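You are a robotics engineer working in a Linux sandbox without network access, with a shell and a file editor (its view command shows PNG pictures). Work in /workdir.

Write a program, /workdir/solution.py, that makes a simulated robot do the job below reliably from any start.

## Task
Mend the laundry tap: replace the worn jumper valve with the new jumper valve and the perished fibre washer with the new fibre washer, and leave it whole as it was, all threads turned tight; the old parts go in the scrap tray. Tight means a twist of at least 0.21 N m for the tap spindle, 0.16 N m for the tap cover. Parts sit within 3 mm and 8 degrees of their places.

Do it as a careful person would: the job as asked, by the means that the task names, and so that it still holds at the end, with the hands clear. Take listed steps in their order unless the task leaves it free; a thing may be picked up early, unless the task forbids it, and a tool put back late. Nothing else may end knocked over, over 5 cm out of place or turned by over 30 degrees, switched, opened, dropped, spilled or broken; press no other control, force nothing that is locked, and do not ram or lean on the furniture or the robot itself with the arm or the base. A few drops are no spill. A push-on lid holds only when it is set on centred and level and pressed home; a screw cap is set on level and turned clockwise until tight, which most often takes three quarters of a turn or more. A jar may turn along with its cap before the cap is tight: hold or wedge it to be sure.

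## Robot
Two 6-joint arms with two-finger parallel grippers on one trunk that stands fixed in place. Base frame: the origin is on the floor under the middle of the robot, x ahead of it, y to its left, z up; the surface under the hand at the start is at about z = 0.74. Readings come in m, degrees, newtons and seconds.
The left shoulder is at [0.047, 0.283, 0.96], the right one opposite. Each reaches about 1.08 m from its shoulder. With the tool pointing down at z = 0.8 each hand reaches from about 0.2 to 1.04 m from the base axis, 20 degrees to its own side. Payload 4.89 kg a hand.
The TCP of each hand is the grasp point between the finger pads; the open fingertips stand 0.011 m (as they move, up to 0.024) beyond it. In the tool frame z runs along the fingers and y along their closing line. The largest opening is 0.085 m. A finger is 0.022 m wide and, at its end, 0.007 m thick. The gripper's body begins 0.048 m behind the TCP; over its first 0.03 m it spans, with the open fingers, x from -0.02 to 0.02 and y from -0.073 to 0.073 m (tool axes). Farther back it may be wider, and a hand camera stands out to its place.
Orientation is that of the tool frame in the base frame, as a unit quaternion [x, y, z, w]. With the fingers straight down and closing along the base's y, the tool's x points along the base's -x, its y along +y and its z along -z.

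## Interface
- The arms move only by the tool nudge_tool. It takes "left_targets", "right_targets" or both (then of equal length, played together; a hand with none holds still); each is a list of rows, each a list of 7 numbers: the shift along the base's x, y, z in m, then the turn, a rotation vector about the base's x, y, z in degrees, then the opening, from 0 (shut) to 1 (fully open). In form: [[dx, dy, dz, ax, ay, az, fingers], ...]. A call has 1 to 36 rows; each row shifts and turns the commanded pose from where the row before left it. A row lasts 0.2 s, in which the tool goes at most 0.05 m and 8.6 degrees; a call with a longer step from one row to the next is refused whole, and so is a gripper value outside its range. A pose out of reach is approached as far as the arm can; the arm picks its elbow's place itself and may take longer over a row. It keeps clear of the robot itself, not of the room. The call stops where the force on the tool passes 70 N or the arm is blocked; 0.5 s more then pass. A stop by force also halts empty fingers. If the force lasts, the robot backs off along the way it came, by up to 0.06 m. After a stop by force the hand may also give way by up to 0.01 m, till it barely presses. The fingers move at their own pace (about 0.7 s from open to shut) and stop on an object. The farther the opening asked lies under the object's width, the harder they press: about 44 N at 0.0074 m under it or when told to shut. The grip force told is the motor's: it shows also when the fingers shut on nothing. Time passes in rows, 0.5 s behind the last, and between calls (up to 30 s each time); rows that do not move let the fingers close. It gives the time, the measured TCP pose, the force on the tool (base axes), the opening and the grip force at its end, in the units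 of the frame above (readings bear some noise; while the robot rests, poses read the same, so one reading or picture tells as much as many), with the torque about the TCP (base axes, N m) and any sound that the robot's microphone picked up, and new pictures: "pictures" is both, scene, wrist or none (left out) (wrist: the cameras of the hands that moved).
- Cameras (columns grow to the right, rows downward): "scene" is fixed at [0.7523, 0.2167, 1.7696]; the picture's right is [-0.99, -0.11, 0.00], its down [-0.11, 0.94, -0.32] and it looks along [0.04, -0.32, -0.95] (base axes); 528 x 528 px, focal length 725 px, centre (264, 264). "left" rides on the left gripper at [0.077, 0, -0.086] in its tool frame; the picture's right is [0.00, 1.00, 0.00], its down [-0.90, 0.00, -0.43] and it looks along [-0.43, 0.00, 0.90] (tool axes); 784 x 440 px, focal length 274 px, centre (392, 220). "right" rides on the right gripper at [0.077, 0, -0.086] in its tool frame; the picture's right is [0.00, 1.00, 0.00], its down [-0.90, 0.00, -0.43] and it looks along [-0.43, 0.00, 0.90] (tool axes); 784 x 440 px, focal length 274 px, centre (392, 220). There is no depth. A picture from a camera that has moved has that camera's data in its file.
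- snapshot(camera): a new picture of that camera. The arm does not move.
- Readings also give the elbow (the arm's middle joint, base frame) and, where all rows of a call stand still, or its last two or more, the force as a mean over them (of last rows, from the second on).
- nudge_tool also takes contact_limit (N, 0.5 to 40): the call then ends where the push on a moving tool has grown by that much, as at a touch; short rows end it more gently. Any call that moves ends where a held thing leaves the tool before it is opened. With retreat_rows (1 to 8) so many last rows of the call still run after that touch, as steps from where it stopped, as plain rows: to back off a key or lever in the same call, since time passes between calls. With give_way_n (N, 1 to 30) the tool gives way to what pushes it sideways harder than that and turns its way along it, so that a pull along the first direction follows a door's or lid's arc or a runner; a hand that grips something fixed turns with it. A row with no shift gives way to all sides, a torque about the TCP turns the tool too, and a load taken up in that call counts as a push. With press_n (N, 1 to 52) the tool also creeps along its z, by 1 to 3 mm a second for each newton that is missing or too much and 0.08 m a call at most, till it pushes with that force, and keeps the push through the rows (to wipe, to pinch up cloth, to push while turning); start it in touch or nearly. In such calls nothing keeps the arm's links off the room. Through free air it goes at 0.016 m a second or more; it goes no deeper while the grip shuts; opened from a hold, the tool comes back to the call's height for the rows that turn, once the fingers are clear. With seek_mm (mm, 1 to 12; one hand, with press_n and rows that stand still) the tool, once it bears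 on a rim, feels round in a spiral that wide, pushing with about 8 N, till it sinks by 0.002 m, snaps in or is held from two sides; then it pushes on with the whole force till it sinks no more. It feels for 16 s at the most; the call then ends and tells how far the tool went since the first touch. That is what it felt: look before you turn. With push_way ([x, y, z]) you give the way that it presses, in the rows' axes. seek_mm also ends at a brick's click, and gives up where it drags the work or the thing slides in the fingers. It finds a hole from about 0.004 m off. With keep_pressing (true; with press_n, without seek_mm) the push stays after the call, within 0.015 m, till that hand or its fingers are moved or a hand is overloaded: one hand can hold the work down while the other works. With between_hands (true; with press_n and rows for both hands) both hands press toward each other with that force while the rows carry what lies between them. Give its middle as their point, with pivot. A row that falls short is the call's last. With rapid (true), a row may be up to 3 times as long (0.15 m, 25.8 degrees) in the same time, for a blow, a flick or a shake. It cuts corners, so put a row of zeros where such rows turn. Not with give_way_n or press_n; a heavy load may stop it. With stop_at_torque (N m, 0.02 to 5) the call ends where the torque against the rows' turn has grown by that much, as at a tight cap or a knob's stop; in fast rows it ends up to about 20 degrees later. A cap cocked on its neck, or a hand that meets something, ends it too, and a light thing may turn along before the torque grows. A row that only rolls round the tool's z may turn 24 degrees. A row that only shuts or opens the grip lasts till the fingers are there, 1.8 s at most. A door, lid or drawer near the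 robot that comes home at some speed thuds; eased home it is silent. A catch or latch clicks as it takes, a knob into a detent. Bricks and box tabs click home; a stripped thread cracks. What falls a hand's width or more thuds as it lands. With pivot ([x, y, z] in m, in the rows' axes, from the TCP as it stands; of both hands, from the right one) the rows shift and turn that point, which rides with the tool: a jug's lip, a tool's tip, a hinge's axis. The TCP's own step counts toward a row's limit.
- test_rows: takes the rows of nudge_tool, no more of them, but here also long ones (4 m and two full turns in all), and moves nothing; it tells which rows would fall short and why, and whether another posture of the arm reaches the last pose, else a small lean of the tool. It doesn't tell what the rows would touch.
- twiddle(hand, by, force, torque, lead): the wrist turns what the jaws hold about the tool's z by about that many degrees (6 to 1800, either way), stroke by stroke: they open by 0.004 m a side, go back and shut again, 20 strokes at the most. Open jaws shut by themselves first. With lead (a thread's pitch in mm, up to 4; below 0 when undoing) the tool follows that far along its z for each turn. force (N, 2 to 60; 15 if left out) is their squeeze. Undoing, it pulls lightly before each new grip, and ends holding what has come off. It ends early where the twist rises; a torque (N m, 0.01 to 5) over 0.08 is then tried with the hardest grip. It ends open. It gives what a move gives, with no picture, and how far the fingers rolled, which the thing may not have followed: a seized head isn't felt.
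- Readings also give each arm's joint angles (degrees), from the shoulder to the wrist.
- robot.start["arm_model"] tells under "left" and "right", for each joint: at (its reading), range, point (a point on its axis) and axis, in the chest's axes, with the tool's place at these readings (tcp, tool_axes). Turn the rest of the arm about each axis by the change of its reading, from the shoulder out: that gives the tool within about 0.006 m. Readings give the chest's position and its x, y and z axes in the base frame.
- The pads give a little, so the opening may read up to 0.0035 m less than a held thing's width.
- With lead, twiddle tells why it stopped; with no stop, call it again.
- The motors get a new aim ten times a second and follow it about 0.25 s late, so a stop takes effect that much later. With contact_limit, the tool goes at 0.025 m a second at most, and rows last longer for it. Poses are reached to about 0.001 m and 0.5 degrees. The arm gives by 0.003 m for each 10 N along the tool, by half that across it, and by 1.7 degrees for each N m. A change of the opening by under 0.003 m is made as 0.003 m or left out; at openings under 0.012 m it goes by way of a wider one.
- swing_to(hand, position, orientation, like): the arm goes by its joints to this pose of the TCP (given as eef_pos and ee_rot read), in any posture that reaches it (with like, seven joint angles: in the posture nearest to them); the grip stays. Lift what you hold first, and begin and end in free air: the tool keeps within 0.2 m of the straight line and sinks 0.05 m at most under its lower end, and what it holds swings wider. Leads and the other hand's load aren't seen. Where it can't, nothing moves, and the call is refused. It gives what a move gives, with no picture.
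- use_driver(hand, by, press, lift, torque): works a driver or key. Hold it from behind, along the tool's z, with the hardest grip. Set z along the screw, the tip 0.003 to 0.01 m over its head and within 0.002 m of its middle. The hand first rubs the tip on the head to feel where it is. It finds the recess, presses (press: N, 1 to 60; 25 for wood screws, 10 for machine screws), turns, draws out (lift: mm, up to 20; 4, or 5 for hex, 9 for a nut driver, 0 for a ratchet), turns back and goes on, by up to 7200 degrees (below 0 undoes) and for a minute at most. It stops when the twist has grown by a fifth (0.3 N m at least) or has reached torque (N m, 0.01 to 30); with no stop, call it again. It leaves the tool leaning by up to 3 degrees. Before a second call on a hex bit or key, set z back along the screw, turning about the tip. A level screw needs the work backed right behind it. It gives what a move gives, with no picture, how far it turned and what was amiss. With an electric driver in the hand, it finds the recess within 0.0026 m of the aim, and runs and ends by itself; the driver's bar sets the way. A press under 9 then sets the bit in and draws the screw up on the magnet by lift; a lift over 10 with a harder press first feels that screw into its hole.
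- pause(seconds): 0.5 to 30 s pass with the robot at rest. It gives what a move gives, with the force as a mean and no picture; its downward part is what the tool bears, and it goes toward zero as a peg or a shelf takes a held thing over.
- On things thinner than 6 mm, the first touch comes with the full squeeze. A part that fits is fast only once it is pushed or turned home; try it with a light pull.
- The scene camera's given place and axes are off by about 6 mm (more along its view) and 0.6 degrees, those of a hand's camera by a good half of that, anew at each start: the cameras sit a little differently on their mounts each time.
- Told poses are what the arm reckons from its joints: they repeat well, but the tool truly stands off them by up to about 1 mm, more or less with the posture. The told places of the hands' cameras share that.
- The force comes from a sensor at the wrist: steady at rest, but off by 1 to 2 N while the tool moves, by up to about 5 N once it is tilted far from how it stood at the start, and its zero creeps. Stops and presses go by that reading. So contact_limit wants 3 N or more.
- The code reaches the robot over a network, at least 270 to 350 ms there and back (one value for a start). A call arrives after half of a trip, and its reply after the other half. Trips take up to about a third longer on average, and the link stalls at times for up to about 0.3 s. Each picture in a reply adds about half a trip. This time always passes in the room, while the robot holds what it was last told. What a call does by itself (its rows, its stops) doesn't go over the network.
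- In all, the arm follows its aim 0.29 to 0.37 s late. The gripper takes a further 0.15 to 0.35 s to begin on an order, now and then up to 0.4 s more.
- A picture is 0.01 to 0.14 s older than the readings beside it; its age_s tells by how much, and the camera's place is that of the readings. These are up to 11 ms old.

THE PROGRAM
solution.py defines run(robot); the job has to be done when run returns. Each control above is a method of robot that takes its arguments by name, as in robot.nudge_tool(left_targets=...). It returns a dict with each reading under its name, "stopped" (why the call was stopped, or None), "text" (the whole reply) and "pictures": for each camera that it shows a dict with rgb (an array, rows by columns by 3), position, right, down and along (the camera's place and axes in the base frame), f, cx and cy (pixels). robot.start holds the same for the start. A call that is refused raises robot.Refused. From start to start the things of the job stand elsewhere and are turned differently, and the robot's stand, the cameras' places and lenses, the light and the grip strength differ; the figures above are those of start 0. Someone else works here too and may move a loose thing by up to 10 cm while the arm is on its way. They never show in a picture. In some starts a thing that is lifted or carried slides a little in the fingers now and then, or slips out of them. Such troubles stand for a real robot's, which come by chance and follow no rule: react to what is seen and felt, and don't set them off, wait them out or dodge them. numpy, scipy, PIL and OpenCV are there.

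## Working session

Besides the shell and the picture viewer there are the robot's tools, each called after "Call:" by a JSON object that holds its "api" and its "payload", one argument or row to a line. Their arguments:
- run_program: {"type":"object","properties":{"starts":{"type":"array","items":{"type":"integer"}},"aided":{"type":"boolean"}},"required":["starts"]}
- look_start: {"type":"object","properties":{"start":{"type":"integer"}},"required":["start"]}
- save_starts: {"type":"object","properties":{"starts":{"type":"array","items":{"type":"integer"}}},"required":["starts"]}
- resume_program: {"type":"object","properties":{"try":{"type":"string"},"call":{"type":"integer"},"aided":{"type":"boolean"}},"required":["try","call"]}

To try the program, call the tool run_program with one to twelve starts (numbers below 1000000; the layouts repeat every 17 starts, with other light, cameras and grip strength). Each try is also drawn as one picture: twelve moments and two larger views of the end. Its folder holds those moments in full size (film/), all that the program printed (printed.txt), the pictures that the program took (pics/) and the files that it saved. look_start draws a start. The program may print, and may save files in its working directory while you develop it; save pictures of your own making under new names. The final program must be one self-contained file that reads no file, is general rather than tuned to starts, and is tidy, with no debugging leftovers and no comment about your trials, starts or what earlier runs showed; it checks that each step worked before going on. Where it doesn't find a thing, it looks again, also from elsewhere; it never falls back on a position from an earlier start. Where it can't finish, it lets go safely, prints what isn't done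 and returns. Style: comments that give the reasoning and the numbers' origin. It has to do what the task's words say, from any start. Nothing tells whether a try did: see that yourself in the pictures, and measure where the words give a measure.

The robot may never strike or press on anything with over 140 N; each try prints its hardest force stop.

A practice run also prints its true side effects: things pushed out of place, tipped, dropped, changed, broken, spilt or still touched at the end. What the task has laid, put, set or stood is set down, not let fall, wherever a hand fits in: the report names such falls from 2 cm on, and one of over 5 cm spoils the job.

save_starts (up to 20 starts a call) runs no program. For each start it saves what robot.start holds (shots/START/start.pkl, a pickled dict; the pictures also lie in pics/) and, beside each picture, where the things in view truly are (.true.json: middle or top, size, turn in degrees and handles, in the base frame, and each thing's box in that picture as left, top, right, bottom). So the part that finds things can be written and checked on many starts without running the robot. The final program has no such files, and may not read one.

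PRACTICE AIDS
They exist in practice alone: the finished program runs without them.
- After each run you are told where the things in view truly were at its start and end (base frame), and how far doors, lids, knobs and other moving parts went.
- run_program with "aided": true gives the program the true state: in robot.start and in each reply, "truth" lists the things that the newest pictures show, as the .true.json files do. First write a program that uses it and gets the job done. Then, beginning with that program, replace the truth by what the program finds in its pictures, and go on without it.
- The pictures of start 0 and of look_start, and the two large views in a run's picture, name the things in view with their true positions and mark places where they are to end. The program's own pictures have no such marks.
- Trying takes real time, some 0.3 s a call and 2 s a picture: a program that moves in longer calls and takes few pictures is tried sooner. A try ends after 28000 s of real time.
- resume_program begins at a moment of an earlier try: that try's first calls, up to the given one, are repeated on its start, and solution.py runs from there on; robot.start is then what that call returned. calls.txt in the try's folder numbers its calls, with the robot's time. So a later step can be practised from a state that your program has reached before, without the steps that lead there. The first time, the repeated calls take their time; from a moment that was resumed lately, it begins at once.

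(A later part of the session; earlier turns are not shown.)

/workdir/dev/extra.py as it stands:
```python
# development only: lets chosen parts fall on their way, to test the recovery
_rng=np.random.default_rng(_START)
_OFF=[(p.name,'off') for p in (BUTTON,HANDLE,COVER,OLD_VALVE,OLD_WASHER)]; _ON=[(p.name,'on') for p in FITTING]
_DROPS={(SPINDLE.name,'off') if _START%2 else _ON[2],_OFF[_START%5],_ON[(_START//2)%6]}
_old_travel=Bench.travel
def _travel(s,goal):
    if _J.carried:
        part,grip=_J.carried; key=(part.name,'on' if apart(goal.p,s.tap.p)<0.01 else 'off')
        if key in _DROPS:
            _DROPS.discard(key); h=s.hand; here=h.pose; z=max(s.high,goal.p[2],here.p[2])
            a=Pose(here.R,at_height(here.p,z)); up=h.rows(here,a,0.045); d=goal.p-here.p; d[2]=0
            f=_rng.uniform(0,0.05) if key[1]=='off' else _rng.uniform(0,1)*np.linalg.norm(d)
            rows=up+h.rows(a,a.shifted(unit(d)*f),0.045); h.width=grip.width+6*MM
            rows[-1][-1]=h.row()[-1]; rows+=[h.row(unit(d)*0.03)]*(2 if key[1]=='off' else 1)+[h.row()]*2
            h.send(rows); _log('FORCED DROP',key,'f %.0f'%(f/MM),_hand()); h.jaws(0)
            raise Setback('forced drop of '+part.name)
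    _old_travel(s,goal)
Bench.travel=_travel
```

```bash
cd /workdir; sed -n '317,345p' runs/044_start509/log.txt | cut -c1-200; echo; sed -n '236,292p' runs/044_start509/log.txt | cut -c1-200; grep -n "13[789][0-9]\.\|14[0-6][0-9]\." runs/044_start509/calls.txt | cut -c1-150 | head -60
```

```text
1372.5 ===== fit cross handle
1382.8    seen? True cross handle [1729.94 0.45 6402.57 0.85] at [-164.1 -79.4 -1.1] tilt 1 yaw 3 ERR [0.8 -0.1 -0.0] true tilt 0
1382.8 found cross handle at [-164.2 -79.2 -0.0] tilt 0 yaw 3 ERR [0.7 0.0 1.1] true tilt 0 cpu 0.4
1387.3    still True chrome tol 4 near 389 best 389
1393.9    feel False [-164.2 -79.0 21.6] yaw 3 F [0.4 -0.9 1.0] Tz 0.03 w 74.4
1397.5    closed [-164.7 -79.1 20.7] yaw 3 F [0.7 -0.7 1.1] Tz 0.03 w 58.1
1400.0    feel False [-164.9 -79.4 46.0] yaw 3 F [0.6 -0.9 0.1] Tz 0.02 w 58.1
Setback: stopped in row 6 (right hand): the held thing left the tool; the commanded pose is now the measured one
1402.2 recover [-122.3 -58.7 203.4] yaw 3 F [0.3 -1.0 0.5] Tz 0.03 w 3.3
1406.4    feel False [-122.5 -58.8 233.0] yaw 3 F [1.2 -0.9 0.6] Tz 0.01 w 14.8
1420.7    seen? False cross handle [1724.47 0.11 6448.99 0.64] at [-163.5 -80.2 -0.1] tilt 3 yaw 5 ERR [-2.4 -4.5 1.0] true tilt 0
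1420.7    seen? True cross handle [1726.55 0.44 6367.92 0.85] at [-159.5 -75.3 -1.2] tilt 0 yaw 13 ERR [1.4 -0.0 -0.1] true tilt 0
1420.7 found cross handle at [-159.6 -75.1 -0.0] tilt 0 yaw 13 ERR [1.3 0.0 1.1] true tilt 0 cpu 9.0
1434.1    still True chrome tol 4 near 350 best 350
1438.3    feel False [-159.8 -74.2 20.9] yaw 13 F [1.1 -1.3 0.9] Tz 0.03 w 74.4
1444.3    closed [-159.9 -75.8 21.5] yaw 13 F [0.8 -0.9 1.1] Tz 0.02 w 58.1
1446.7    feel False [-159.4 -75.5 46.5] yaw 13 F [0.7 -0.7 -0.3] Tz 0.01 w 58.1
1450.8    still True chrome tol 2 near 253 best 253
1450.8    still True None tol 4 near 575 best 575
1454.7    feel True [0.1 -0.1 137.6] yaw 0 F [1.0 -0.8 1.6] Tz 0.02 w 58.1
1466.5    follow [-0.1 -0.3] 0.1 0.54
1466.5    seen? True cross handle [2031.92 0.48 8428.06 0.95] at [-0.2 -0.0 115.5] tilt 0 yaw 0 ERR [-0.3 0.1 0.6] true tilt 0
1466.5    seen? True cross handle [2029.64 0.48 8427.99 0.95] at [-0.2 -0.0 115.5] tilt 0 yaw 0 ERR [-0.3 0.2 0.6] true tilt 0
1466.5 found cross handle at [-0.1 0.0 116.0] tilt 0 yaw 0 ERR [-0.2 0.2 1.1] true tilt 0 cpu 15.3
1466.5 ===== fit tap button
1491.1    seen? True tap button [375.95 0.60 1405.34 0.74] at [-100.2 -98.9 -1.4] tilt 2 yaw -1 ERR [1.4 0.3 -0.3] true tilt 0
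1491.1 found tap button at [-100.5 -98.8 -0.0] tilt 0 yaw 0 ERR [1.4 0.4 1.1] true tilt 0 cpu 0.2
1495.5    still True red tol 4 near 126 best 126
1501.9    feel False [-99.6 -99.3 26.0] yaw 0 F [0.6 -0.8 1.0] Tz 0.04 w 34.0

 989.6    closed [-150.0 57.4 35.8] yaw -0 F [0.6 -0.4 0.9] Tz 0.02 w 28.5
 992.0    feel False [-149.7 57.7 60.9] yaw -0 F [0.5 -0.2 -0.9] Tz 0.01 w 28.5
 995.0    sent {}  [-28.3 10.0 202.7] yaw -0 F [0.4 -0.5 0.6] Tz 0.04 w 34.8 ['heard: thud']
 995.0 FORCED DROP ('tap spindle', 'on') f 100 [-28.3 10.0 202.7] yaw -0 F [0.4 -0.5 0.6] Tz 0.04 w 34.8
Setback: forced drop of tap spindle
 996.8 recover [-28.3 10.0 202.8] yaw -0 F [0.5 -0.6 0.5] Tz 0.03 w 0.0
1001.0    feel False [-28.2 10.1 232.8] yaw -0 F [0.4 -0.6 0.5] Tz 0.03 w 11.8
1015.6    seen? False tap spindle [1310.82 0.01 5678.36 0.00] at [-151.9 59.5 0.3] tilt 3 yaw 29 ERR [-112.1 42.9 -20.7] true tilt 0
1015.6    seen? False tap spindle [1310.82 0.01 5678.36 0.00] at [-151.9 59.5 0.3] tilt 3 yaw 29 ERR [-112.1 42.9 -20.7] true tilt 0
1043.5 stock tray ('[0.565 -0.242 0.750]', 26) leaflet ('[0.907 -0.308 0.741]', 0) cpu 2.7
1043.5    seen? True tap button [335.66 0.58 547.67 0.96] at [-100.8 -100.2 -1.5] tilt 9 yaw 1 ERR [0.8 -0.1 -0.5] true tilt 0
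1043.5    seen? True cross handle [1540.51 0.43 2851.00 0.90] at [-164.9 -80.1 -2.2] tilt 1 yaw 3 ERR [0.1 -0.8 -1.1] true tilt 0
1043.5    seen? True tap cover [2485.59 0.59 5458.05 0.86] at [-37.3 -117.4 0.4] tilt 0 yaw 0 ERR [0.7 -0.4 1.5] true tilt 0
1043.5    seen? True worn jumper valve [383.91 0.62 671.18 0.95] at [-268.9 -97.0 2.7] tilt 1 yaw -0 ERR [0.8 0.2 -0.4] true tilt 0
1043.5    seen? True perished fibre washer [617.44 0.89 1302.61 1.00] at [-244.3 -145.6 0.7] tilt 0 yaw 0 ERR [0.6 -0.4 -1.7] true tilt 0
1043.5    seen? False tap spindle [773.94 0.23 1403.62 0.06] at [165.8 -25.3 -4.2] tilt 34 yaw -157 ERR [185.7 -41.8 -31.0] true tilt 0
1043.5    seen? True tap spindle [1030.67 0.50 2317.08 0.57] at [-39.1 15.7 21.6] tilt 0 yaw 32 ERR [0.0 0.9 0.7] true tilt 0
1070.7    seen? True tap spindle [1028.92 0.58 3614.68 0.73] at [-38.7 15.7 21.4] tilt 0 yaw 32 ERR [0.2 0.9 0.5] true tilt 0
1070.7    seen? True tap spindle [1028.93 0.58 3617.50 0.73] at [-38.8 15.7 21.4] tilt 0 yaw 32 ERR [0.2 0.9 0.5] true tilt 0
1070.7 found tap spindle at [-38.8 15.8 22.0] tilt 0 yaw 32 ERR [0.1 0.9 1.1] true tilt 0 cpu 30.8
1070.7 plan grip [-44.8 15.6 56.9] yaw 2 lean [-0 0] pitch 0 open 45 place [-128.0 -24.0 34.9] yaw 0 lean [0 0] tilt 0
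1080.9    still True brass tol 4 near 254 best 254
1089.5    feel False [-44.5 15.2 56.1] yaw 2 F [0.9 -0.6 1.2] Tz 0.02 w 45.1
1094.8    closed [-45.1 15.8 57.0] yaw 2 F [0.9 -0.5 1.2] Tz 0.02 w 28.5
1097.2    feel False [-44.8 15.1 82.6] yaw 2 F [0.5 -0.7 -0.4] Tz 0.01 w 28.5
1102.7    feel True [-127.7 -23.4 34.7] yaw -0 F [1.2 -0.5 1.1] Tz 0.02 w 28.5
1115.9    seen? True tap spindle [1311.78 0.59 5645.79 0.81] at [-121.7 -23.6 -0.3] tilt 0 yaw 30 ERR [0.3 0.6 0.8] true tilt 0
1115.9 found tap spindle at [-121.6 -23.6 -0.0] tilt 0 yaw 30 ERR [0.3 0.6 1.1] true tilt 0 cpu 0.3
1125.4    follow [-0.0 0.3] 0.3 0.50
1125.4    seen? True jumper valve [439.49 0.49 1562.98 0.78] at [-0.2 0.1 66.5] tilt 0 yaw -7 ERR [0.6 0.2 1.4] true tilt 0
1125.4    seen? True jumper valve [439.49 0.49 1562.98 0.78] at [-0.2 0.1 66.5] tilt 0 yaw -7 ERR [0.6 0.2 1.4] true tilt 0
1125.4 found jumper valve at [-0.3 -0.0 66.0] tilt 0 yaw 0 ERR [0.6 0.2 1.0] true tilt 0 cpu 2.2
1136.1    follow [0.1 0.2] 0.3 0.50
1136.1    seen? True fibre washer [1201.96 0.61 4621.55 0.72] at [-0.1 -0.3 80.5] tilt 1 yaw -2 ERR [0.8 0.9 1.1] true tilt 0
1136.1    seen? True fibre washer [1207.09 0.61 4625.60 0.73] at [-0.1 -0.3 80.7] tilt 2 yaw -61 ERR [0.8 0.8 1.3] true tilt 0
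1136.1 found fibre washer at [-0.1 -0.3 80.7] tilt 0 yaw -0 ERR [0.8 0.9 1.3] true tilt 0 cpu 1.7
1142.1    still True brass tol 4 near 236 best 236
1147.0    feel False [-121.5 -23.9 35.9] yaw -0 F [0.6 -0.5 1.1] Tz 0.02 w 44.8
1149.7    closed [-121.6 -23.9 35.9] yaw -0 F [0.4 -0.5 1.3] Tz 0.01 w 28.5
1152.0    feel False [-121.8 -23.6 60.7] yaw -0 F [0.6 -0.3 -0.3] Tz 0.01 w 28.5
1159.8    still True brass tol 2 near 299 best 299
1159.8    still True None tol 4 near 737 best 737
1163.4    feel True [-0.1 0.1 118.8] yaw 150 F [0.9 -0.4 1.7] Tz 0.03 w 28.5
1169.3    closed [-0.2 -0.2 115.8] yaw 150 F [0.4 -1.0 1.1] Tz 0.02 w 28.5
1172.9    stroke False [-0.2 -0.1 114.5] yaw -150 F [-0.2 -1.5 7.0] Tz 0.05 w 28.5
1184.1    closed [0.2 -0.5 114.8] yaw 150 F [1.8 1.1 1.5] Tz 0.01 w 28.5
1187.7    stroke False [0.3 0.5 113.9] yaw -150 F [1.9 2.3 2.1] Tz 0.05 w 28.5
1197.5    closed [0.1 -0.2 113.7] yaw 150 F [1.0 0.6 0.6] Tz 0.01 w 28.5
1201.2    stroke False [-0.2 0.1 112.6] yaw -151 F [-1.3 1.7 2.9] Tz 0.05 w 28.5
1209.8    closed [-0.2 0.1 112.6] yaw 150 F [0.7 -1.3 0.8] Tz 0.02 w 28.5
1213.8    stroke False [-0.2 0.2 111.1] yaw -150 F [1.4 -2.4 2.8] Tz 0.00 w 28.5
1221.3    closed [-0.2 -0.1 111.4] yaw 150 F [1.0 -1.2 0.7] Tz 0.03 w 28.5
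1226.6    stroke True [-0.3 -0.1 110.6] yaw -94 F [3.1 -0.1 0.6] Tz -0.35 w 28.5
1229.0 tight [-0.3 -0.1 110.6] yaw -94 F [-0.6 -1.2 2.4] Tz 0.50 w 28.5
1240.5    follow [0.1 0.1] 0.2 0.53
1240.5    seen? True tap spindle [1557.75 0.55 6181.89 0.70] at [-0.1 0.0 75.5] tilt 0 yaw -65 ERR [0.8 0.1 1.6] true tilt 0
1240.5 found tap spindle at [-0.1 -0.0 75.0] tilt 0 yaw -65 ERR [0.8 0.1 1.1] true tilt 0 cpu 0.7
673:673 1372.5 s nudge_tool
674:674 1372.9 s snapshot
675:675 1376.9 s nudge_tool
676:676 1377.2 s snapshot
677:677 1379.8 s nudge_tool
678:678 1380.2 s snapshot
679:679 1382.8 s nudge_tool
680:680 1383.1 s snapshot
681:681 1387.3 s nudge_tool
682:682 1387.7 s snapshot
683:683 1389.2 s nudge_tool
684:684 1390.3 s nudge_tool
685:685 1391.5 s nudge_tool
686:686 1393.9 s nudge_tool
687:687 1395.1 s nudge_tool
688:688 1397.5 s nudge_tool
689:689 1400.0 s nudge_tool
690:690 1402.2 s nudge_tool
691:691 1403.8 s nudge_tool
692:692 1406.4 s nudge_tool
693:693 1407.8 s nudge_tool
694:694 1410.6 s pause
695:695 1414.8 s nudge_tool
696:696 1415.2 s snapshot
697:697 1417.8 s nudge_tool
698:698 1418.1 s snapshot
699:699 1420.7 s nudge_tool
700:700 1421.1 s snapshot
701:701 1434.1 s nudge_tool
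702:702 1434.5 s snapshot
703:703 1435.9 s nudge_tool
704:704 1438.3 s nudge_tool
705:705 1439.5 s nudge_tool
706:706 1440.7 s nudge_tool
707:707 1441.9 s nudge_tool
708:708 1444.3 s nudge_tool
709:709 1446.7 s nudge_tool
710:710 1449.7 s nudge_tool
711:711 1450.8 s nudge_tool
712:712 1451.2 s snapshot
713:713 1454.7 s nudge_tool
714:714 1456.3 s nudge_tool
715:715 1457.9 s nudge_tool
716:716 1460.7 s nudge_tool
717:717 1461.0 s snapshot
718:718 1463.6 s nudge_tool
719:719 1464.0 s snapshot
720:720 1466.5 s nudge_tool
721:721 1466.9 s snapshot
```

```bash
cd /workdir; mv dev/extra.py dev/extra_drops2.py; cat src/0_head.py src/a_geometry.py src/b_things.py
```

```text
"""Mends the laundry tap."""
import contextlib
import copy
import itertools
from typing import NamedTuple

import cv2
import numpy as np
from scipy import ndimage
from scipy.optimize import least_squares
from scipy.spatial.transform import Rotation

MM = 0.001
X, Y, UP = np.eye(3)


# ---------------------------------------------------------------- geometry

def turn(vector):
    """Rotation matrix of a rotation vector in degrees."""
    return cv2.Rodrigues(np.radians(np.asarray(vector, float)))[0]


def turn_between(start, end):
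    """Rotation vector (degrees, base axes) that takes one orientation to another."""
    return Rotation.from_matrix(end @ start.T).as_rotvec(degrees=True)


def unit(vector):
    return vector / (np.linalg.norm(vector, axis=-1, keepdims=True) + 1e-12)


def angle(a, b):
    return float(np.degrees(np.arccos(np.clip(unit(a) @ unit(b), -1, 1))))


def swing(start, end):
    """The shortest rotation from one direction to another."""
    axis = np.cross(start, end)
    return turn(angle(start, end) * (unit(axis) if np.linalg.norm(axis) > 1e-9 else X))


def apart(a, b):
    """Distance of two points, seen from above."""
    return float(np.hypot(*(a - b)[:2]))


def wrapped(degrees, period=360):
    return (degrees + period / 2) % period - period / 2


def at_height(point, z):
    return np.array([point[0], point[1], z])


class Pose(NamedTuple):
    R: np.ndarray = np.eye(3)
    p: np.ndarray = np.zeros(3)

    def __call__(self, points):
        return points @ self.R.T + self.p

    def __matmul__(self, other):
        return Pose(self.R @ other.R, self(other.p))

    def inverse(self):
        return Pose(self.R.T, -self.p @ self.R)

    def shifted(self, by):
        return Pose(self.R, self.p + by)

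    @property
    def axis(self):
        return self.R[:, 2]

    @property
    def tilt(self):
        return angle(self.axis, UP)

    @property
    def bearing(self):
        """Which way the axis leans."""
        return float(np.degrees(np.arctan2(self.axis[1], self.axis[0])))

    @property
    def yaw(self):
        return float(np.degrees(np.arctan2(self.R[1, 0], self.R[0, 0])))


class Lathe:
    """A body turned from an outline of (radius, height) corners in mm, listed anticlockwise.

    With 4 or 6 sides it is a prism, whose radii are measured to the flats. `longer` draws a
    four-sided one out to an oblong, by that many mm at each end of x and y.
    """
    CELL, BORDER = 0.25 * MM, 8

    def __init__(self, outline, sides=36, place=Pose(), longer=(0, 0)):
        self.outline, self.longer = np.array(outline) * MM, np.array(longer) * MM
        self.sides, self.place, self.back = sides, place, place.inverse()
        # Signed distance to the outline, as a picture in (radius, height).
        self.cell = max(self.CELL, np.ptp(self.outline, axis=0).max() / 400)
        self.corner = self.outline.min(0) * [0, 1] - self.BORDER * self.cell
        cells = (self.outline - self.corner) / self.cell
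        cells[self.outline[:, 0] == 0, 0] = 0
        solid = np.zeros(np.ceil(cells.max(0)).astype(int)[::-1] + self.BORDER, np.uint8)
        cv2.fillPoly(solid, [np.round(cells).astype(np.int32)], 1)
        outside, inside = (ndimage.distance_transform_edt(m) for m in (1 - solid, solid))
        self.field = (outside - np.maximum(inside - 1, 0)) * self.cell

    def raised(self, by):
        twin = copy.copy(self)
        twin.place = self.place.shifted(by * UP)
        twin.back = twin.place.inverse()
        return twin

    def distance(self, points):
        """Distance of points from the body, below zero inside it."""
        x, y, z = np.moveaxis(self.back(points), -1, 0)
        if self.sides == 4:
            r = np.maximum(np.maximum(abs(x) - self.longer[0], abs(y) - self.longer[1]), 0)
        elif self.sides == 6:
            r = np.maximum(abs(x), 0.5 * abs(x) + 0.866 * abs(y))
        else:
            r = np.hypot(x, y)
        u, v = (r - self.corner[0]) / self.cell + 0.5, (z - self.corner[1]) / self.cell + 0.5
        cu, cv = np.minimum(u, self.field.shape[1] - 1), np.clip(v, 0, self.field.shape[0] - 1)
        return self.field[cv.astype(int), cu.astype(int)] + np.hypot(u - cu, v - cv) * self.cell

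    def mesh(self):
        """Its edges as (start, end, one face's normal, the other's) and faces as (middle, area)."""
        around = (np.arange(self.sides) + 0.5) * 2 * np.pi / self.sides
        ring = np.column_stack([np.cos(around), np.sin(around)])
        ring /= np.cos(np.pi / self.sides) if self.sides < 8 else 1
        here = self.place(np.array([np.column_stack([r * ring + np.sign(r * ring) * self.longer,
                                                     np.full(self.sides, z)]) for r, z in self.outline]))
        beside, above = np.roll(here, -1, 1), np.roll(here, -1, 0)
        across = np.roll(above, -1, 1)
        area = np.cross(across - here, above - beside) / 2
        normal = unit(area)
        edges = np.concatenate([np.stack([here, beside, normal, np.roll(normal, 1, 0)], 2),
                                np.stack([here, above, normal, np.roll(normal, 1, 1)], 2)]).reshape(-1, 4, 3)
        real = np.linalg.norm(edges[:, 2:], axis=2).min(1) > 0.5
        faces = np.stack([(here + beside + above + across) / 4, area], 2).reshape(-1, 2, 3)
        return edges[real], faces[np.linalg.norm(faces[:, 1], axis=1) > 1e-9]


class Shape:
    """A union of lathes, with points along its edges (for pictures) and over its faces."""

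    def __init__(self, *lathes, spacing=2.5 * MM):
        self.lathes = lathes
        edges, faces = (np.concatenate(kind) for kind in zip(*(lathe.mesh() for lathe in lathes)))
        run = edges[:, 1] - edges[:, 0]
        count = np.maximum(np.round(np.linalg.norm(run, axis=1) / spacing), 1).astype(int)
        which = np.repeat(np.arange(len(edges)), count)
        share = np.concatenate([(np.arange(n) + 0.5) / n for n in count])
        points = edges[which, 0] + share[:, None] * run[which]
        outer = self.distance(points) > -0.6 * MM
        self.points, which = points[outer], which[outer]
        self.runs, self.normals = (run / count[:, None])[which], edges[which, 2:]
        # A bend of over 30 degrees shows from any side, a gentler one only as the outline.
        self.sharp = np.einsum("ij,ij->i", self.normals[:, 0], self.normals[:, 1]) < 0.866
        self.faces = faces[self.distance(faces[:, 0]) > -0.6 * MM]
        self.middle = (self.points.min(0) + self.points.max(0)) / 2
        self.radius = np.linalg.norm(self.points - self.middle, axis=1).max()

    def distance(self, points):
        return np.min([lathe.distance(points) for lathe in self.lathes], axis=0)


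def box(length, width, low, high, place=Pose()):
    half = min(length, width) / 2
    return Lathe([(0, low), (half, low), (half, high), (0, high)], 4, place, (length / 2 - half, width / 2 - half))


def level(height, bearing=0):
    """The place of a lathe that lies level at that height (mm) and points along that bearing."""
    return Pose(turn(bearing * UP) @ turn(90 * Y), height * MM * UP)


# ---------------------------------------------------------------- the things of the job
# Outlines are in mm, measured in close pictures from above and from the side. Heights on the
# tap count from the board that its plate stands on.

# Colours as ranges of warmth (log R/B), greenness (log GG/RB) and lightness (mean log), each
# taken relative to the blue board, which cancels a camera's cast and the light.
COLOURS = {
    "board": ((-0.12, 0.12), (-0.09, 0.10), (-0.7, 0.6)),
    "red": ((0.7, 3), (-3, -0.35), (-2, 1)),
    "brass": ((0.75, 3), (0.15, 2), (-1.6, 0.45)),
    "chrome": ((0.11, 0.5), (-0.12, 0.12), (-0.5, 2)),
    "verdigris": ((-0.25, 0.6), (0.38, 2), (-1.6, 0.5)),
    "brown": ((0.42, 0.95), (-0.2, 0.14), (-1.6, 0.25)),
    "green": ((0.08, 0.4), (0.09, 0.5), (-1, 0.3)),
    "yellow": ((0.5, 3), (0.25, 2), (-1, 1.2)),
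    "paper": ((0.13, 0.6), (-0.12, 0.12), (0.2, 2)),
}

HANDLE_ARM = [(0, 9), (4.4, 9), (4.3, 17.5), (6.3, 23.5), (6.3, 26), (5.5, 28), (4, 29), (0, 29)]
VALVE_SHAPE = Shape(Lathe([(0, 0), (8.5, 0), (9, 2.5), (9, 5), (3, 5), (3, 34), (1.8, 35.5), (0, 36)], 24))
WASHER_SHAPE = Shape(Lathe([(12.3, 0), (19, 0), (19, 3), (12.3, 3)]))
TAP_SHAPE = Shape(Lathe([(0, 0), (55, 0), (55, 19), (52.5, 22), (0, 22)], 4, longer=(20, 0)),      # plate
                  Lathe([(0, 19), (8, 19), (8, 106), (0, 111)], 16, level(48)),                     # spout
                  Lathe([(0, 22), (27.5, 22), (27.5, 27), (19, 27.5), (19, 60), (27, 60), (27, 66), (20, 66), (20, 74.5),
                         (16, 74.5), (16, 80.7), (11.75, 80.7), (11.75, 83), (9.9, 83), (9.9, 66), (0, 66)]))
TRAY_SHAPE = Shape(Lathe([(0, 0), (45, 0), (45, 22), (42, 22), (42, 4), (0, 4)], 4, longer=(0, 15)), spacing=5 * MM)
# The leaflet is a sheet that leans back on a prop; its origin is the middle of its foot.
LEAFLET_SHAPE = Shape(box(420, 4, 0, 297, Pose(turn(27 * X))), spacing=20 * MM)
TAP_TOP = 148 * MM
PITCH, THREAD_TURNS = 1.5 * MM, 4       # of both threads, as felt in undoing them
TABLE, PEG = -9 * MM, 10 * MM           # the table's top and the shelf of the washer's peg, from the board
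TRAY_FLOOR, PLATE = 4 * MM, 22 * MM     # from the undersides of tray and tap


class Part(NamedTuple):
    name: str
    shape: Shape
    colour: str
    seat: float             # the height of its foot on the tap
    entry: float            # the height of what it has to pass over on the way there
    width: float            # across the grip
    band: tuple             # from where to where along its axis it has that width
    tips: float             # where the fingertips are on it for fitting, from its foot
    lying: float = None     # the tilt at which it rests on its side
    repeat: int = 0         # degrees from one flat or arm to the next; 0 if it is round
    tint: float = 0.3       # the least share of it that shows its colour, the rest being shine or shade
    tight: float = 0        # the twist that its thread needs, in N m


def part_in_mm(name, shape, colour, seat, entry, width, band, tips, **more):
    return Part(name, shape, colour, seat * MM, entry * MM, width * MM, (band[0] * MM, band[1] * MM), tips * MM, **more)


BUTTON = part_in_mm("tap button", Shape(Lathe([(0, 8), (3, 8), (3, 0), (8.2, 0), (8.8, 1.4), (9, 3), (9, 9), (8.8, 10.6), (8.2, 12), (0, 12)], 24)),
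              "red", 136, 143, 18, (0, 12), 1.5, lying=90)
HANDLE = part_in_mm("cross handle", Shape(Lathe([(5.3, 0), (10.8, 0), (11.5, 0.7), (11.5, 18.5), (10, 20), (5.3, 20)]),
                                    *(Lathe(HANDLE_ARM, 20, level(11, bearing)) for bearing in (0, 90, 180, 270))),
              "chrome", 116, 143, 58, (7, 15), 2, repeat=90)
COVER = part_in_mm("tap cover", Shape(Lathe([(21.5, 0), (26, 0), (26, 37), (23.5, 38), (23.5, 42), (17, 42), (17, 46), (10.5, 46),
                                       (10.5, 40), (21.5, 37)])),
             "chrome", 66, 143, 52, (0, 37), 14.5, lying=90, tight=0.16)
SPINDLE = part_in_mm("tap spindle", Shape(Lathe([(0, 27), (4, 27), (4, 0), (9.5, 0), (9.5, 40), (4.6, 40), (4.6, 61), (2.7, 61), (2.7, 67),
                                           (2, 68), (0, 68)], 24), Lathe([(5, 9), (14.5, 9), (14.5, 27), (5, 27)], 6)),
               "brass", 75, 102, 29, (9, 27), 12, lying=90, repeat=60, tight=0.21)
OLD_VALVE = part_in_mm("worn jumper valve", VALVE_SHAPE, "verdigris", 66, 83, 6, (6, 34), 20.3, lying=101)
NEW_VALVE = OLD_VALVE._replace(name="jumper valve", colour="brass", tint=0.2)
OLD_WASHER = part_in_mm("perished fibre washer", WASHER_SHAPE, "brown", 80.7, 102, 38, (0, 3), -4.5, tint=0.65)
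NEW_WASHER = OLD_WASHER._replace(name="fibre washer", colour="red", tint=0.3)


def mounted(*parts):
    """The lathes of these parts at their places on the tap."""
    return [lathe.raised(part.seat) for part in parts for lathe in part.shape.lathes]
```

```bash
cd /workdir; cat src/c_vision.py src/d_robot.py
```

```text
# ---------------------------------------------------------------- pictures

SLOPE_UNIT = 1 / 8000       # brightness slopes are kept as 16-bit numbers, which halves a picture's memory


def tip_reach(opening):
    """How far the fingertips stand beyond the TCP (felt on the board at these openings)."""
    return float(np.interp(opening / MM, [0, 18, 29, 38, 52, 58, 70, 85],
                           [24.3, 24, 23.5, 22.5, 20.5, 19, 16, 11])) * MM


def finger_blocks(opening):
    """Pad, finger and links of both fingers, each as the 8 corners of a block in tool axes."""
    half, tip = opening / 2 / MM, tip_reach(opening) / MM
    # Two cross-sections each, as (half width in x, inner y, outer y, z), from side views of a gripper.
    blocks = [((11, half, half + 7.5, tip), (11, half, half + 7.5, tip - 38)),
              ((8, half + 7, half + 12, tip - 6), (8, half + 7, half + 15, tip - 38)),
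              ((13, half, half + 16, tip - 38), (14, half, half + 30, tip - 54)),
              ((20, half, half + 30, tip - 54), (20, 5, 66 + half / 5, -80))]
    return np.array([[(sx * x, side * y, z) for x, inner, outer, z in block
                      for sx, y in ((-1, inner), (1, inner), (1, outer), (-1, outer))]
                     for block in blocks for side in (-1, 1)]) * MM


class Picture:
    """A camera picture with its pose, its edges and the part that the fingers leave free."""

    def __init__(self, data, mount=Pose(), tool=None, opening=0.0, board_colour=None):
        self.rgb = data["rgb"]
        self.size = np.array(self.rgb.shape[1::-1])
        self.f, self.centre = data["f"], np.array([data["cx"], data["cy"]]) - 0.5
        # A hand camera is placed from the TCP: its own told place strays 1 to 2 mm from that reading.
        self.told = Pose(np.column_stack([data[k] for k in ("right", "down", "along")]),
                         np.array(data["position"]) if tool is None else tool.p)
        self.tool, self.opening = tool, opening
        self.remount(mount)
        smooth = self.smooth()
        # Edges count relative to the brightness around them, so that shade doesn't weaken them.
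        shade = cv2.GaussianBlur(smooth.mean(2), (0, 0), 3)[..., None] + 20
        gx, gy = (cv2.Scharr(smooth, cv2.CV_32F, *d) / (32 * shade) for d in ((1, 0), (0, 1)))
        self.slope = [np.int16(g / SLOPE_UNIT) for g in (gx, gy)]
        # For searching: each edge's direction as a complex number of twice its angle, spread a little.
        twice = np.dstack([(gx * gx - gy * gy).mean(2), 2 * (gx * gy).mean(2)])
        twice /= (gx * gx + gy * gy).mean(2)[..., None] + 0.04 ** 2
        self.edges = cv2.GaussianBlur(twice, (0, 0), 1.0).view(np.complex64)[..., 0]
        self.recolour(board_colour)

    def smooth(self):
        return cv2.GaussianBlur(self.rgb.astype(np.float32), (0, 0), 0.6)

    def tone(self):
        """Warmth, greenness and lightness of each pixel."""
        return np.log(self.smooth() + 6) @ np.float32([[1, -1, 1 / 3], [0, 2, 1 / 3], [-1, -1, 1 / 3]])

    def recolour(self, board_colour):
        self.board_colour, self.last_map = board_colour, {}

    def remount(self, mount):
        self.camera = self.told @ mount
        self.free = np.ones(self.rgb.shape[:2], np.uint8)
        if self.tool is not None:
            for block in finger_blocks(self.opening):
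                cv2.fillConvexPoly(self.free, cv2.convexHull(self.project(self.tool(block)).astype(np.int32)), 0)
            self.free[-45:] = 0         # the gripper's body
            self.free = cv2.erode(self.free, np.ones((5, 5), np.uint8))

    def without(self, bodies):
        """The same picture, with what these (shape, pose) bodies cover counted as unseen."""
        twin = copy.copy(self)
        twin.free = self.free.copy()
        for shape, pose in bodies:
            hull = cv2.convexHull(self.project(pose(shape.points)).astype(np.int32))
            cv2.polylines(cv2.fillConvexPoly(twin.free, hull, 0), [hull], True, 0, 7)
        return twin

    def coloured(self, colour):
        """A map that is 1 where the picture has that colour and 0 elsewhere."""
        if colour not in self.last_map:
            low, high = np.array(COLOURS[colour]).T + self.board_colour
            self.last_map = {colour: cv2.inRange(self.tone(), low, high).astype(np.float32) / 255}
        return self.last_map[colour]

    def pixels(self, points):
        """Where points that are given in the camera's axes fall."""
        return self.centre + self.f * points[..., :2] / np.maximum(points[..., 2:], 0.02)

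    def project(self, points):
        return self.pixels(self.camera.inverse()(points))

    def on_level(self, pixels, z):
        """The points at height z that these pixels show."""
        rays = np.insert((pixels - self.centre) / self.f, 2, 1, axis=-1) @ self.camera.R.T
        return self.camera.p + rays * (z - self.camera.p[2]) / rays[..., 2:]

    def read(self, image, pixels):
        """The values of a map of this picture at these pixels; zero beyond its border."""
        spots = np.asarray(pixels, np.float32)
        flat = spots.reshape(-1, 2)
        rows = np.resize(flat, (len(flat) // 1024 + 1, 1024, 2))
        values = cv2.remap(image, rows, None, cv2.INTER_LINEAR)
        return values.reshape(-1, *image.shape[2:])[:len(flat)].reshape(spots.shape[:-1] + image.shape[2:])

    def shows(self, points):
        """Which points lie in the picture and not behind a finger."""
        pixels = self.project(points)
        seen = self.read(self.free, pixels) > 0
        if self.tool is not None:       # the camera looks in between the pads
            inside = abs(self.tool.inverse()(points) - [0, 0, 0.01]) < [0.04, self.opening / 2 - 0.5 * MM, 0.05]
            seen |= inside.all(-1)
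        return seen & (abs(pixels - self.size / 2) < self.size / 2 - 6).all(-1)


SIGHT_STEPS = np.cumsum(np.linspace(0.8, 8, 40)) * MM      # fine near a point, for thin walls


def in_sight(picture, points, bodies):
    """Which points the camera sees, past these (shape, pose) bodies."""
    seen = picture.shows(points)
    rays = unit(picture.camera.p - points)
    for shape, pose in bodies:
        back = pose.inverse()
        start, way = back(points), rays @ pose.R
        nearest = np.linalg.norm(np.cross(start - shape.middle, way), axis=1)
        test = np.flatnonzero(seen & (nearest < shape.radius))
        if len(test):
            steps = SIGHT_STEPS[SIGHT_STEPS < np.linalg.norm(start[test] - shape.middle, axis=1).max() + shape.radius]
            seen[test] = shape.distance(start[test, None] + steps[:, None] * way[test, None]).min(1) > -0.3 * MM
    return seen


def outline_points(picture, shape, pose, others=()):
    """The shape's edge points that show: (points, their normals in the picture, pixels each stands for)."""
    facing = np.einsum("ijk,ik->ij", shape.normals, pose.inverse()(picture.camera.p) - shape.points) > 0
    which = np.flatnonzero((facing[:, 0] != facing[:, 1]) | (shape.sharp & facing[:, 0]))
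    which = which[in_sight(picture, pose(shape.points[which]), [(shape, pose), *others])]
    points, half = shape.points[which], shape.runs[which] / 2
    run = picture.project(pose(points + half)) - picture.project(pose(points - half))
    return points, unit(run)[:, ::-1] * [1, -1], np.linalg.norm(run, axis=1)


def edges_near(picture, pixels, normals, blur):
    """For each point the offset (pixels, along its normal) of a like edge, and how sure that is (0 to 1)."""
    steps = np.arange(-np.ceil(2 * blur) - 1, np.ceil(2 * blur) + 1.1, 0.5)
    gx, gy = (picture.read(s, pixels[:, None] + steps[:, None] * normals[:, None]) * SLOPE_UNIT for s in picture.slope)
    nx, ny = normals.T[:, :, None, None]
    across, along = ((gx * nx + gy * ny) ** 2).mean(2), ((gx * ny - gy * nx) ** 2).mean(2)
    size = np.sqrt(across)
    before, here, after = size[:, :-2], size[:, 1:-1], size[:, 2:]
    peak = (here > before) & (here >= after)
    offset = steps[1:-1] + 0.25 * (after - before) / np.maximum(2 * here - before - after, 1e-6)
    # Grain alone gives slopes of about 0.01; an edge over 30 degrees askew is another thing's.
    sure = np.maximum(across - 3 * along, 0) / (across + along + 0.03 ** 2)
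    weight = np.where(peak, sure[:, 1:-1] * np.exp(-0.5 * (offset / blur) ** 2), 0)
    best = np.arange(len(pixels)), weight.argmax(1)
    return np.where(peak[best], offset[best], 0), weight[best]


def align(pictures, shape, placed, spread, others=(), blurs=(3, 2, 1.4, 1, 0.7), remounted=None):
    """Least squares on edges: the figures x for which the shape at placed(x) fits the pictures best.

    `spread` says how far each figure may be expected to stray from zero. With `remounted`,
    x also moves the camera on its mount.
    """
    x, spread = np.zeros(len(spread)), np.array(spread, float)
    for blur in blurs:
        found = []
        for picture in pictures:
            if remounted:
                picture.remount(remounted(x))
            points, normals, lengths = outline_points(picture, shape, placed(x), others)
            if len(points):
                pixels = picture.project(placed(x)(points))
                offsets, sure = edges_near(picture, pixels, normals, blur)
                found.append((picture, points, normals, pixels + offsets[:, None] * normals, np.sqrt(sure * lengths)))

        def misfit(x):
            pose, rows = placed(x), [x / spread]
            for picture, points, normals, goals, weights in found:
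                camera = picture.told @ remounted(x) if remounted else picture.camera
                rows.append(weights * ((picture.pixels((camera.inverse() @ pose)(points)) - goals) * normals).sum(1))
            return np.concatenate(rows)

        now = misfit(x)
        slopes = np.column_stack([(misfit(x + step) - now) * 1000 for step in np.diag(spread / 1000)])
        x = x - spread * np.linalg.lstsq(slopes, now, rcond=None)[0]
    return x


def slide(image, pixels, weights, reach):
    """Weighted sums of a map over these pixels, for all their even shifts within `reach` pixels."""
    height, width = image.shape
    shifts = np.arange(-reach, reach + 1, 2)
    u, v = (np.clip(np.round(pixels[:, k, None]).astype(int) + shifts, 0, end - 1)
            for k, end in ((0, width), (1, height)))
    return np.tensordot(weights, image[v[:, :, None], u[:, None, :]], 1).real


def edge_scores(picture, shape, pose, reach, others=()):
    """How many pixels of the shape's edges meet like edges in the picture, for each shift of it."""
    points, normals, lengths = outline_points(picture, shape, pose, others)
    twice = (normals[:, 0] - 1j * normals[:, 1]) ** 2
    # A quarter is taken off, so that a pose doesn't win by showing more edges alone.
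    return slide(picture.edges, picture.project(pose(points)), twice * lengths, reach) - 0.25 * lengths.sum()


# ---------------------------------------------------------------- the hand and its arm

DOWN = np.diag([-1.0, 1.0, -1.0])       # tool axes with the fingers straight down
WIDEST = 85 * MM
YAW_LIMIT = 150                         # the last joint ends at 175 and stands 10 to 25 off the yaw


class Setback(Exception):
    """A step didn't work out; after a new look it can be tried again."""


class Stuck(Exception):
    """The job can't be finished."""


def attitude(yaw, lean=np.zeros(3)):
    """Tool axes: fingers down, turned by `yaw` about the vertical, then leant by a level rotation vector."""
    return turn(lean) @ turn(yaw * UP) @ DOWN


def yaw_and_lean(R):
    leant = swing(-UP, R[:, 2])
    ahead = -R[:, 0] @ leant
    return float(np.degrees(np.arctan2(ahead[1], ahead[0]))), turn_between(np.eye(3), leant)


class Arm:
    """The arm's joints, to tell ahead whether a pose is in reach and where the links will be."""

    def __init__(self, start, side):
        model = start["arm_model"][side]
        chest = Pose(np.array(start["chest axes"]).T, np.array(start["chest position"]))
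        real = np.linalg.norm(model["axis"], axis=1) > 0.5
        self.at, self.range, points, axes = (np.array(model[k])[real] for k in ("at", "range", "point", "axis"))
        self.points, self.axes = chest(points), unit(axes @ chest.R.T)
        self.tool = chest @ Pose(np.array(model["tool_axes"]).T, np.array(model["tcp"]))

    def links(self, goal):
        """Points along forearm and wrist with the tool at `goal`; None if the joints don't get there."""
        by = np.zeros(6)
        by[5] = yaw_and_lean(self.tool.R)[0] - yaw_and_lean(goal.R)[0]
        for _ in range(25):     # Newton steps from the start posture, which keeps the elbow up
            moved, points, axes = Pose(), [], []
            for point, axis, change in zip(self.points, self.axes, by):
                points.append(moved(point))
                axes.append(moved.R @ axis)
                R = turn(axis * change)
                moved = moved @ Pose(R, point - R @ point)
            tool, points, axes = moved @ self.tool, np.array(points), np.array(axes)
            error = np.append(goal.p - tool.p, np.radians(turn_between(tool.R, goal.R)))
            if np.linalg.norm(error) < 1e-3:
                break
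            slopes = np.hstack([np.cross(axes, tool.p - points), axes]).T
            step = np.degrees(np.linalg.lstsq(slopes, error, rcond=None)[0])
            by += step * min(1, 25 / abs(step).max())
        else:
            return None
        joints = self.at + by
        # Near its ends a joint has no room to trim, and with the fifth near 0 or 180 the wrist would whirl.
        if (abs(joints - self.range.mean(1)) > np.ptp(self.range, axis=1) / 2 - 5).any() or not 25 < abs(joints[4]) < 155:
            return None
        chain = [*points[2:5], points[4] + axes[4] * ((points[5] - points[4]) @ axes[4]), points[5]]
        return np.concatenate([np.linspace(a, b, 6) for a, b in zip(chain, chain[1:])])


class Hand:
    """One hand: its newest readings, and its moves as rows of nudge_tool."""

    def __init__(self, robot, side):
        self.robot, self.side, self.reply = robot, side, robot.start
        self.width = WIDEST     # the opening that the rows ask for

    def __getitem__(self, reading):
        return self.reply[f"{self.side}_{reading}"]

    @property
    def pose(self):
        return Pose(Rotation.from_quat(self["ee_rot"]).as_matrix(), np.array(self["eef_pos"]))

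    @property
    def yaw(self):
        return yaw_and_lean(self.pose.R)[0]

    def row(self, shift=(0, 0, 0), rotation=(0, 0, 0)):
        return [*map(float, shift), *map(float, rotation), float(np.clip(self.width / WIDEST, 0, 1))]

    def send(self, rows, **options):
        """Plays the rows. True if a limit among the options ended them; any other stop is a setback."""
        for first in range(0, len(rows), 36):
            self.reply = self.robot.nudge_tool(**{self.side + "_targets": rows[first:first + 36]}, **options)
            why = self.reply["stopped"]
            if why and (not options or "left the tool" in why):
                raise Setback(why)
            if why:
                return True
        return False

    def rows(self, start, end, step):
        """Rows along a straight line. A row may turn 8.6 degrees, or 24 if it only rolls, so rolls go first."""
        (yaw, lean), (end_yaw, end_lean) = yaw_and_lean(start.R), yaw_and_lean(end.R)
        leaning = np.linalg.norm(end_lean - lean)
        count = int(np.ceil(max(np.linalg.norm(end.p - start.p) / step, leaning / 6, 1)))
        spare = 8.2 * count - leaning
        rolled = end_yaw - np.clip(end_yaw - yaw, -spare, spare)
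        way = [Pose(attitude(y, lean), start.p) for y in np.linspace(yaw, rolled, int(np.ceil(abs(rolled - yaw) / 23.5)) + 1)]
        way += [Pose(attitude(rolled + s * (end_yaw - rolled), lean + s * (end_lean - lean)), start.p + s * (end.p - start.p))
                for s in np.arange(1, count + 1) / count]
        return [self.row(b.p - a.p, turn_between(a.R, b.R)) for a, b in zip(way, way[1:])]

    def move(self, *poses, step=45 * MM, **options):
        """Goes through these poses; a last row of zeros lets the arm catch up with its aim."""
        way = [self.pose, *poses]
        return self.send([r for a, b in zip(way, way[1:]) for r in self.rows(a, b, step)] + [self.row()], **options)

    def trim(self, goal):
        """Takes out the last millimetre by which a move may miss."""
        for _ in range(3):
            miss = goal.p - self.pose.p
            if np.hypot(*miss[:2]) < 0.4 * MM and abs(miss[2]) < 0.6 * MM:
                break
            self.send([self.row(miss, turn_between(self.pose.R, goal.R))])

    def feel(self, shift, limit=4):
        """Goes slowly by that shift; True if it touched something on the way. 4 N is over the sensor's noise."""
        count = int(np.ceil(np.linalg.norm(shift) / (4 * MM)))
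        return self.send([self.row(shift / count)] * count, contact_limit=limit)

    def jaws(self, width):
        self.width = width
        self.send([self.row()])
```

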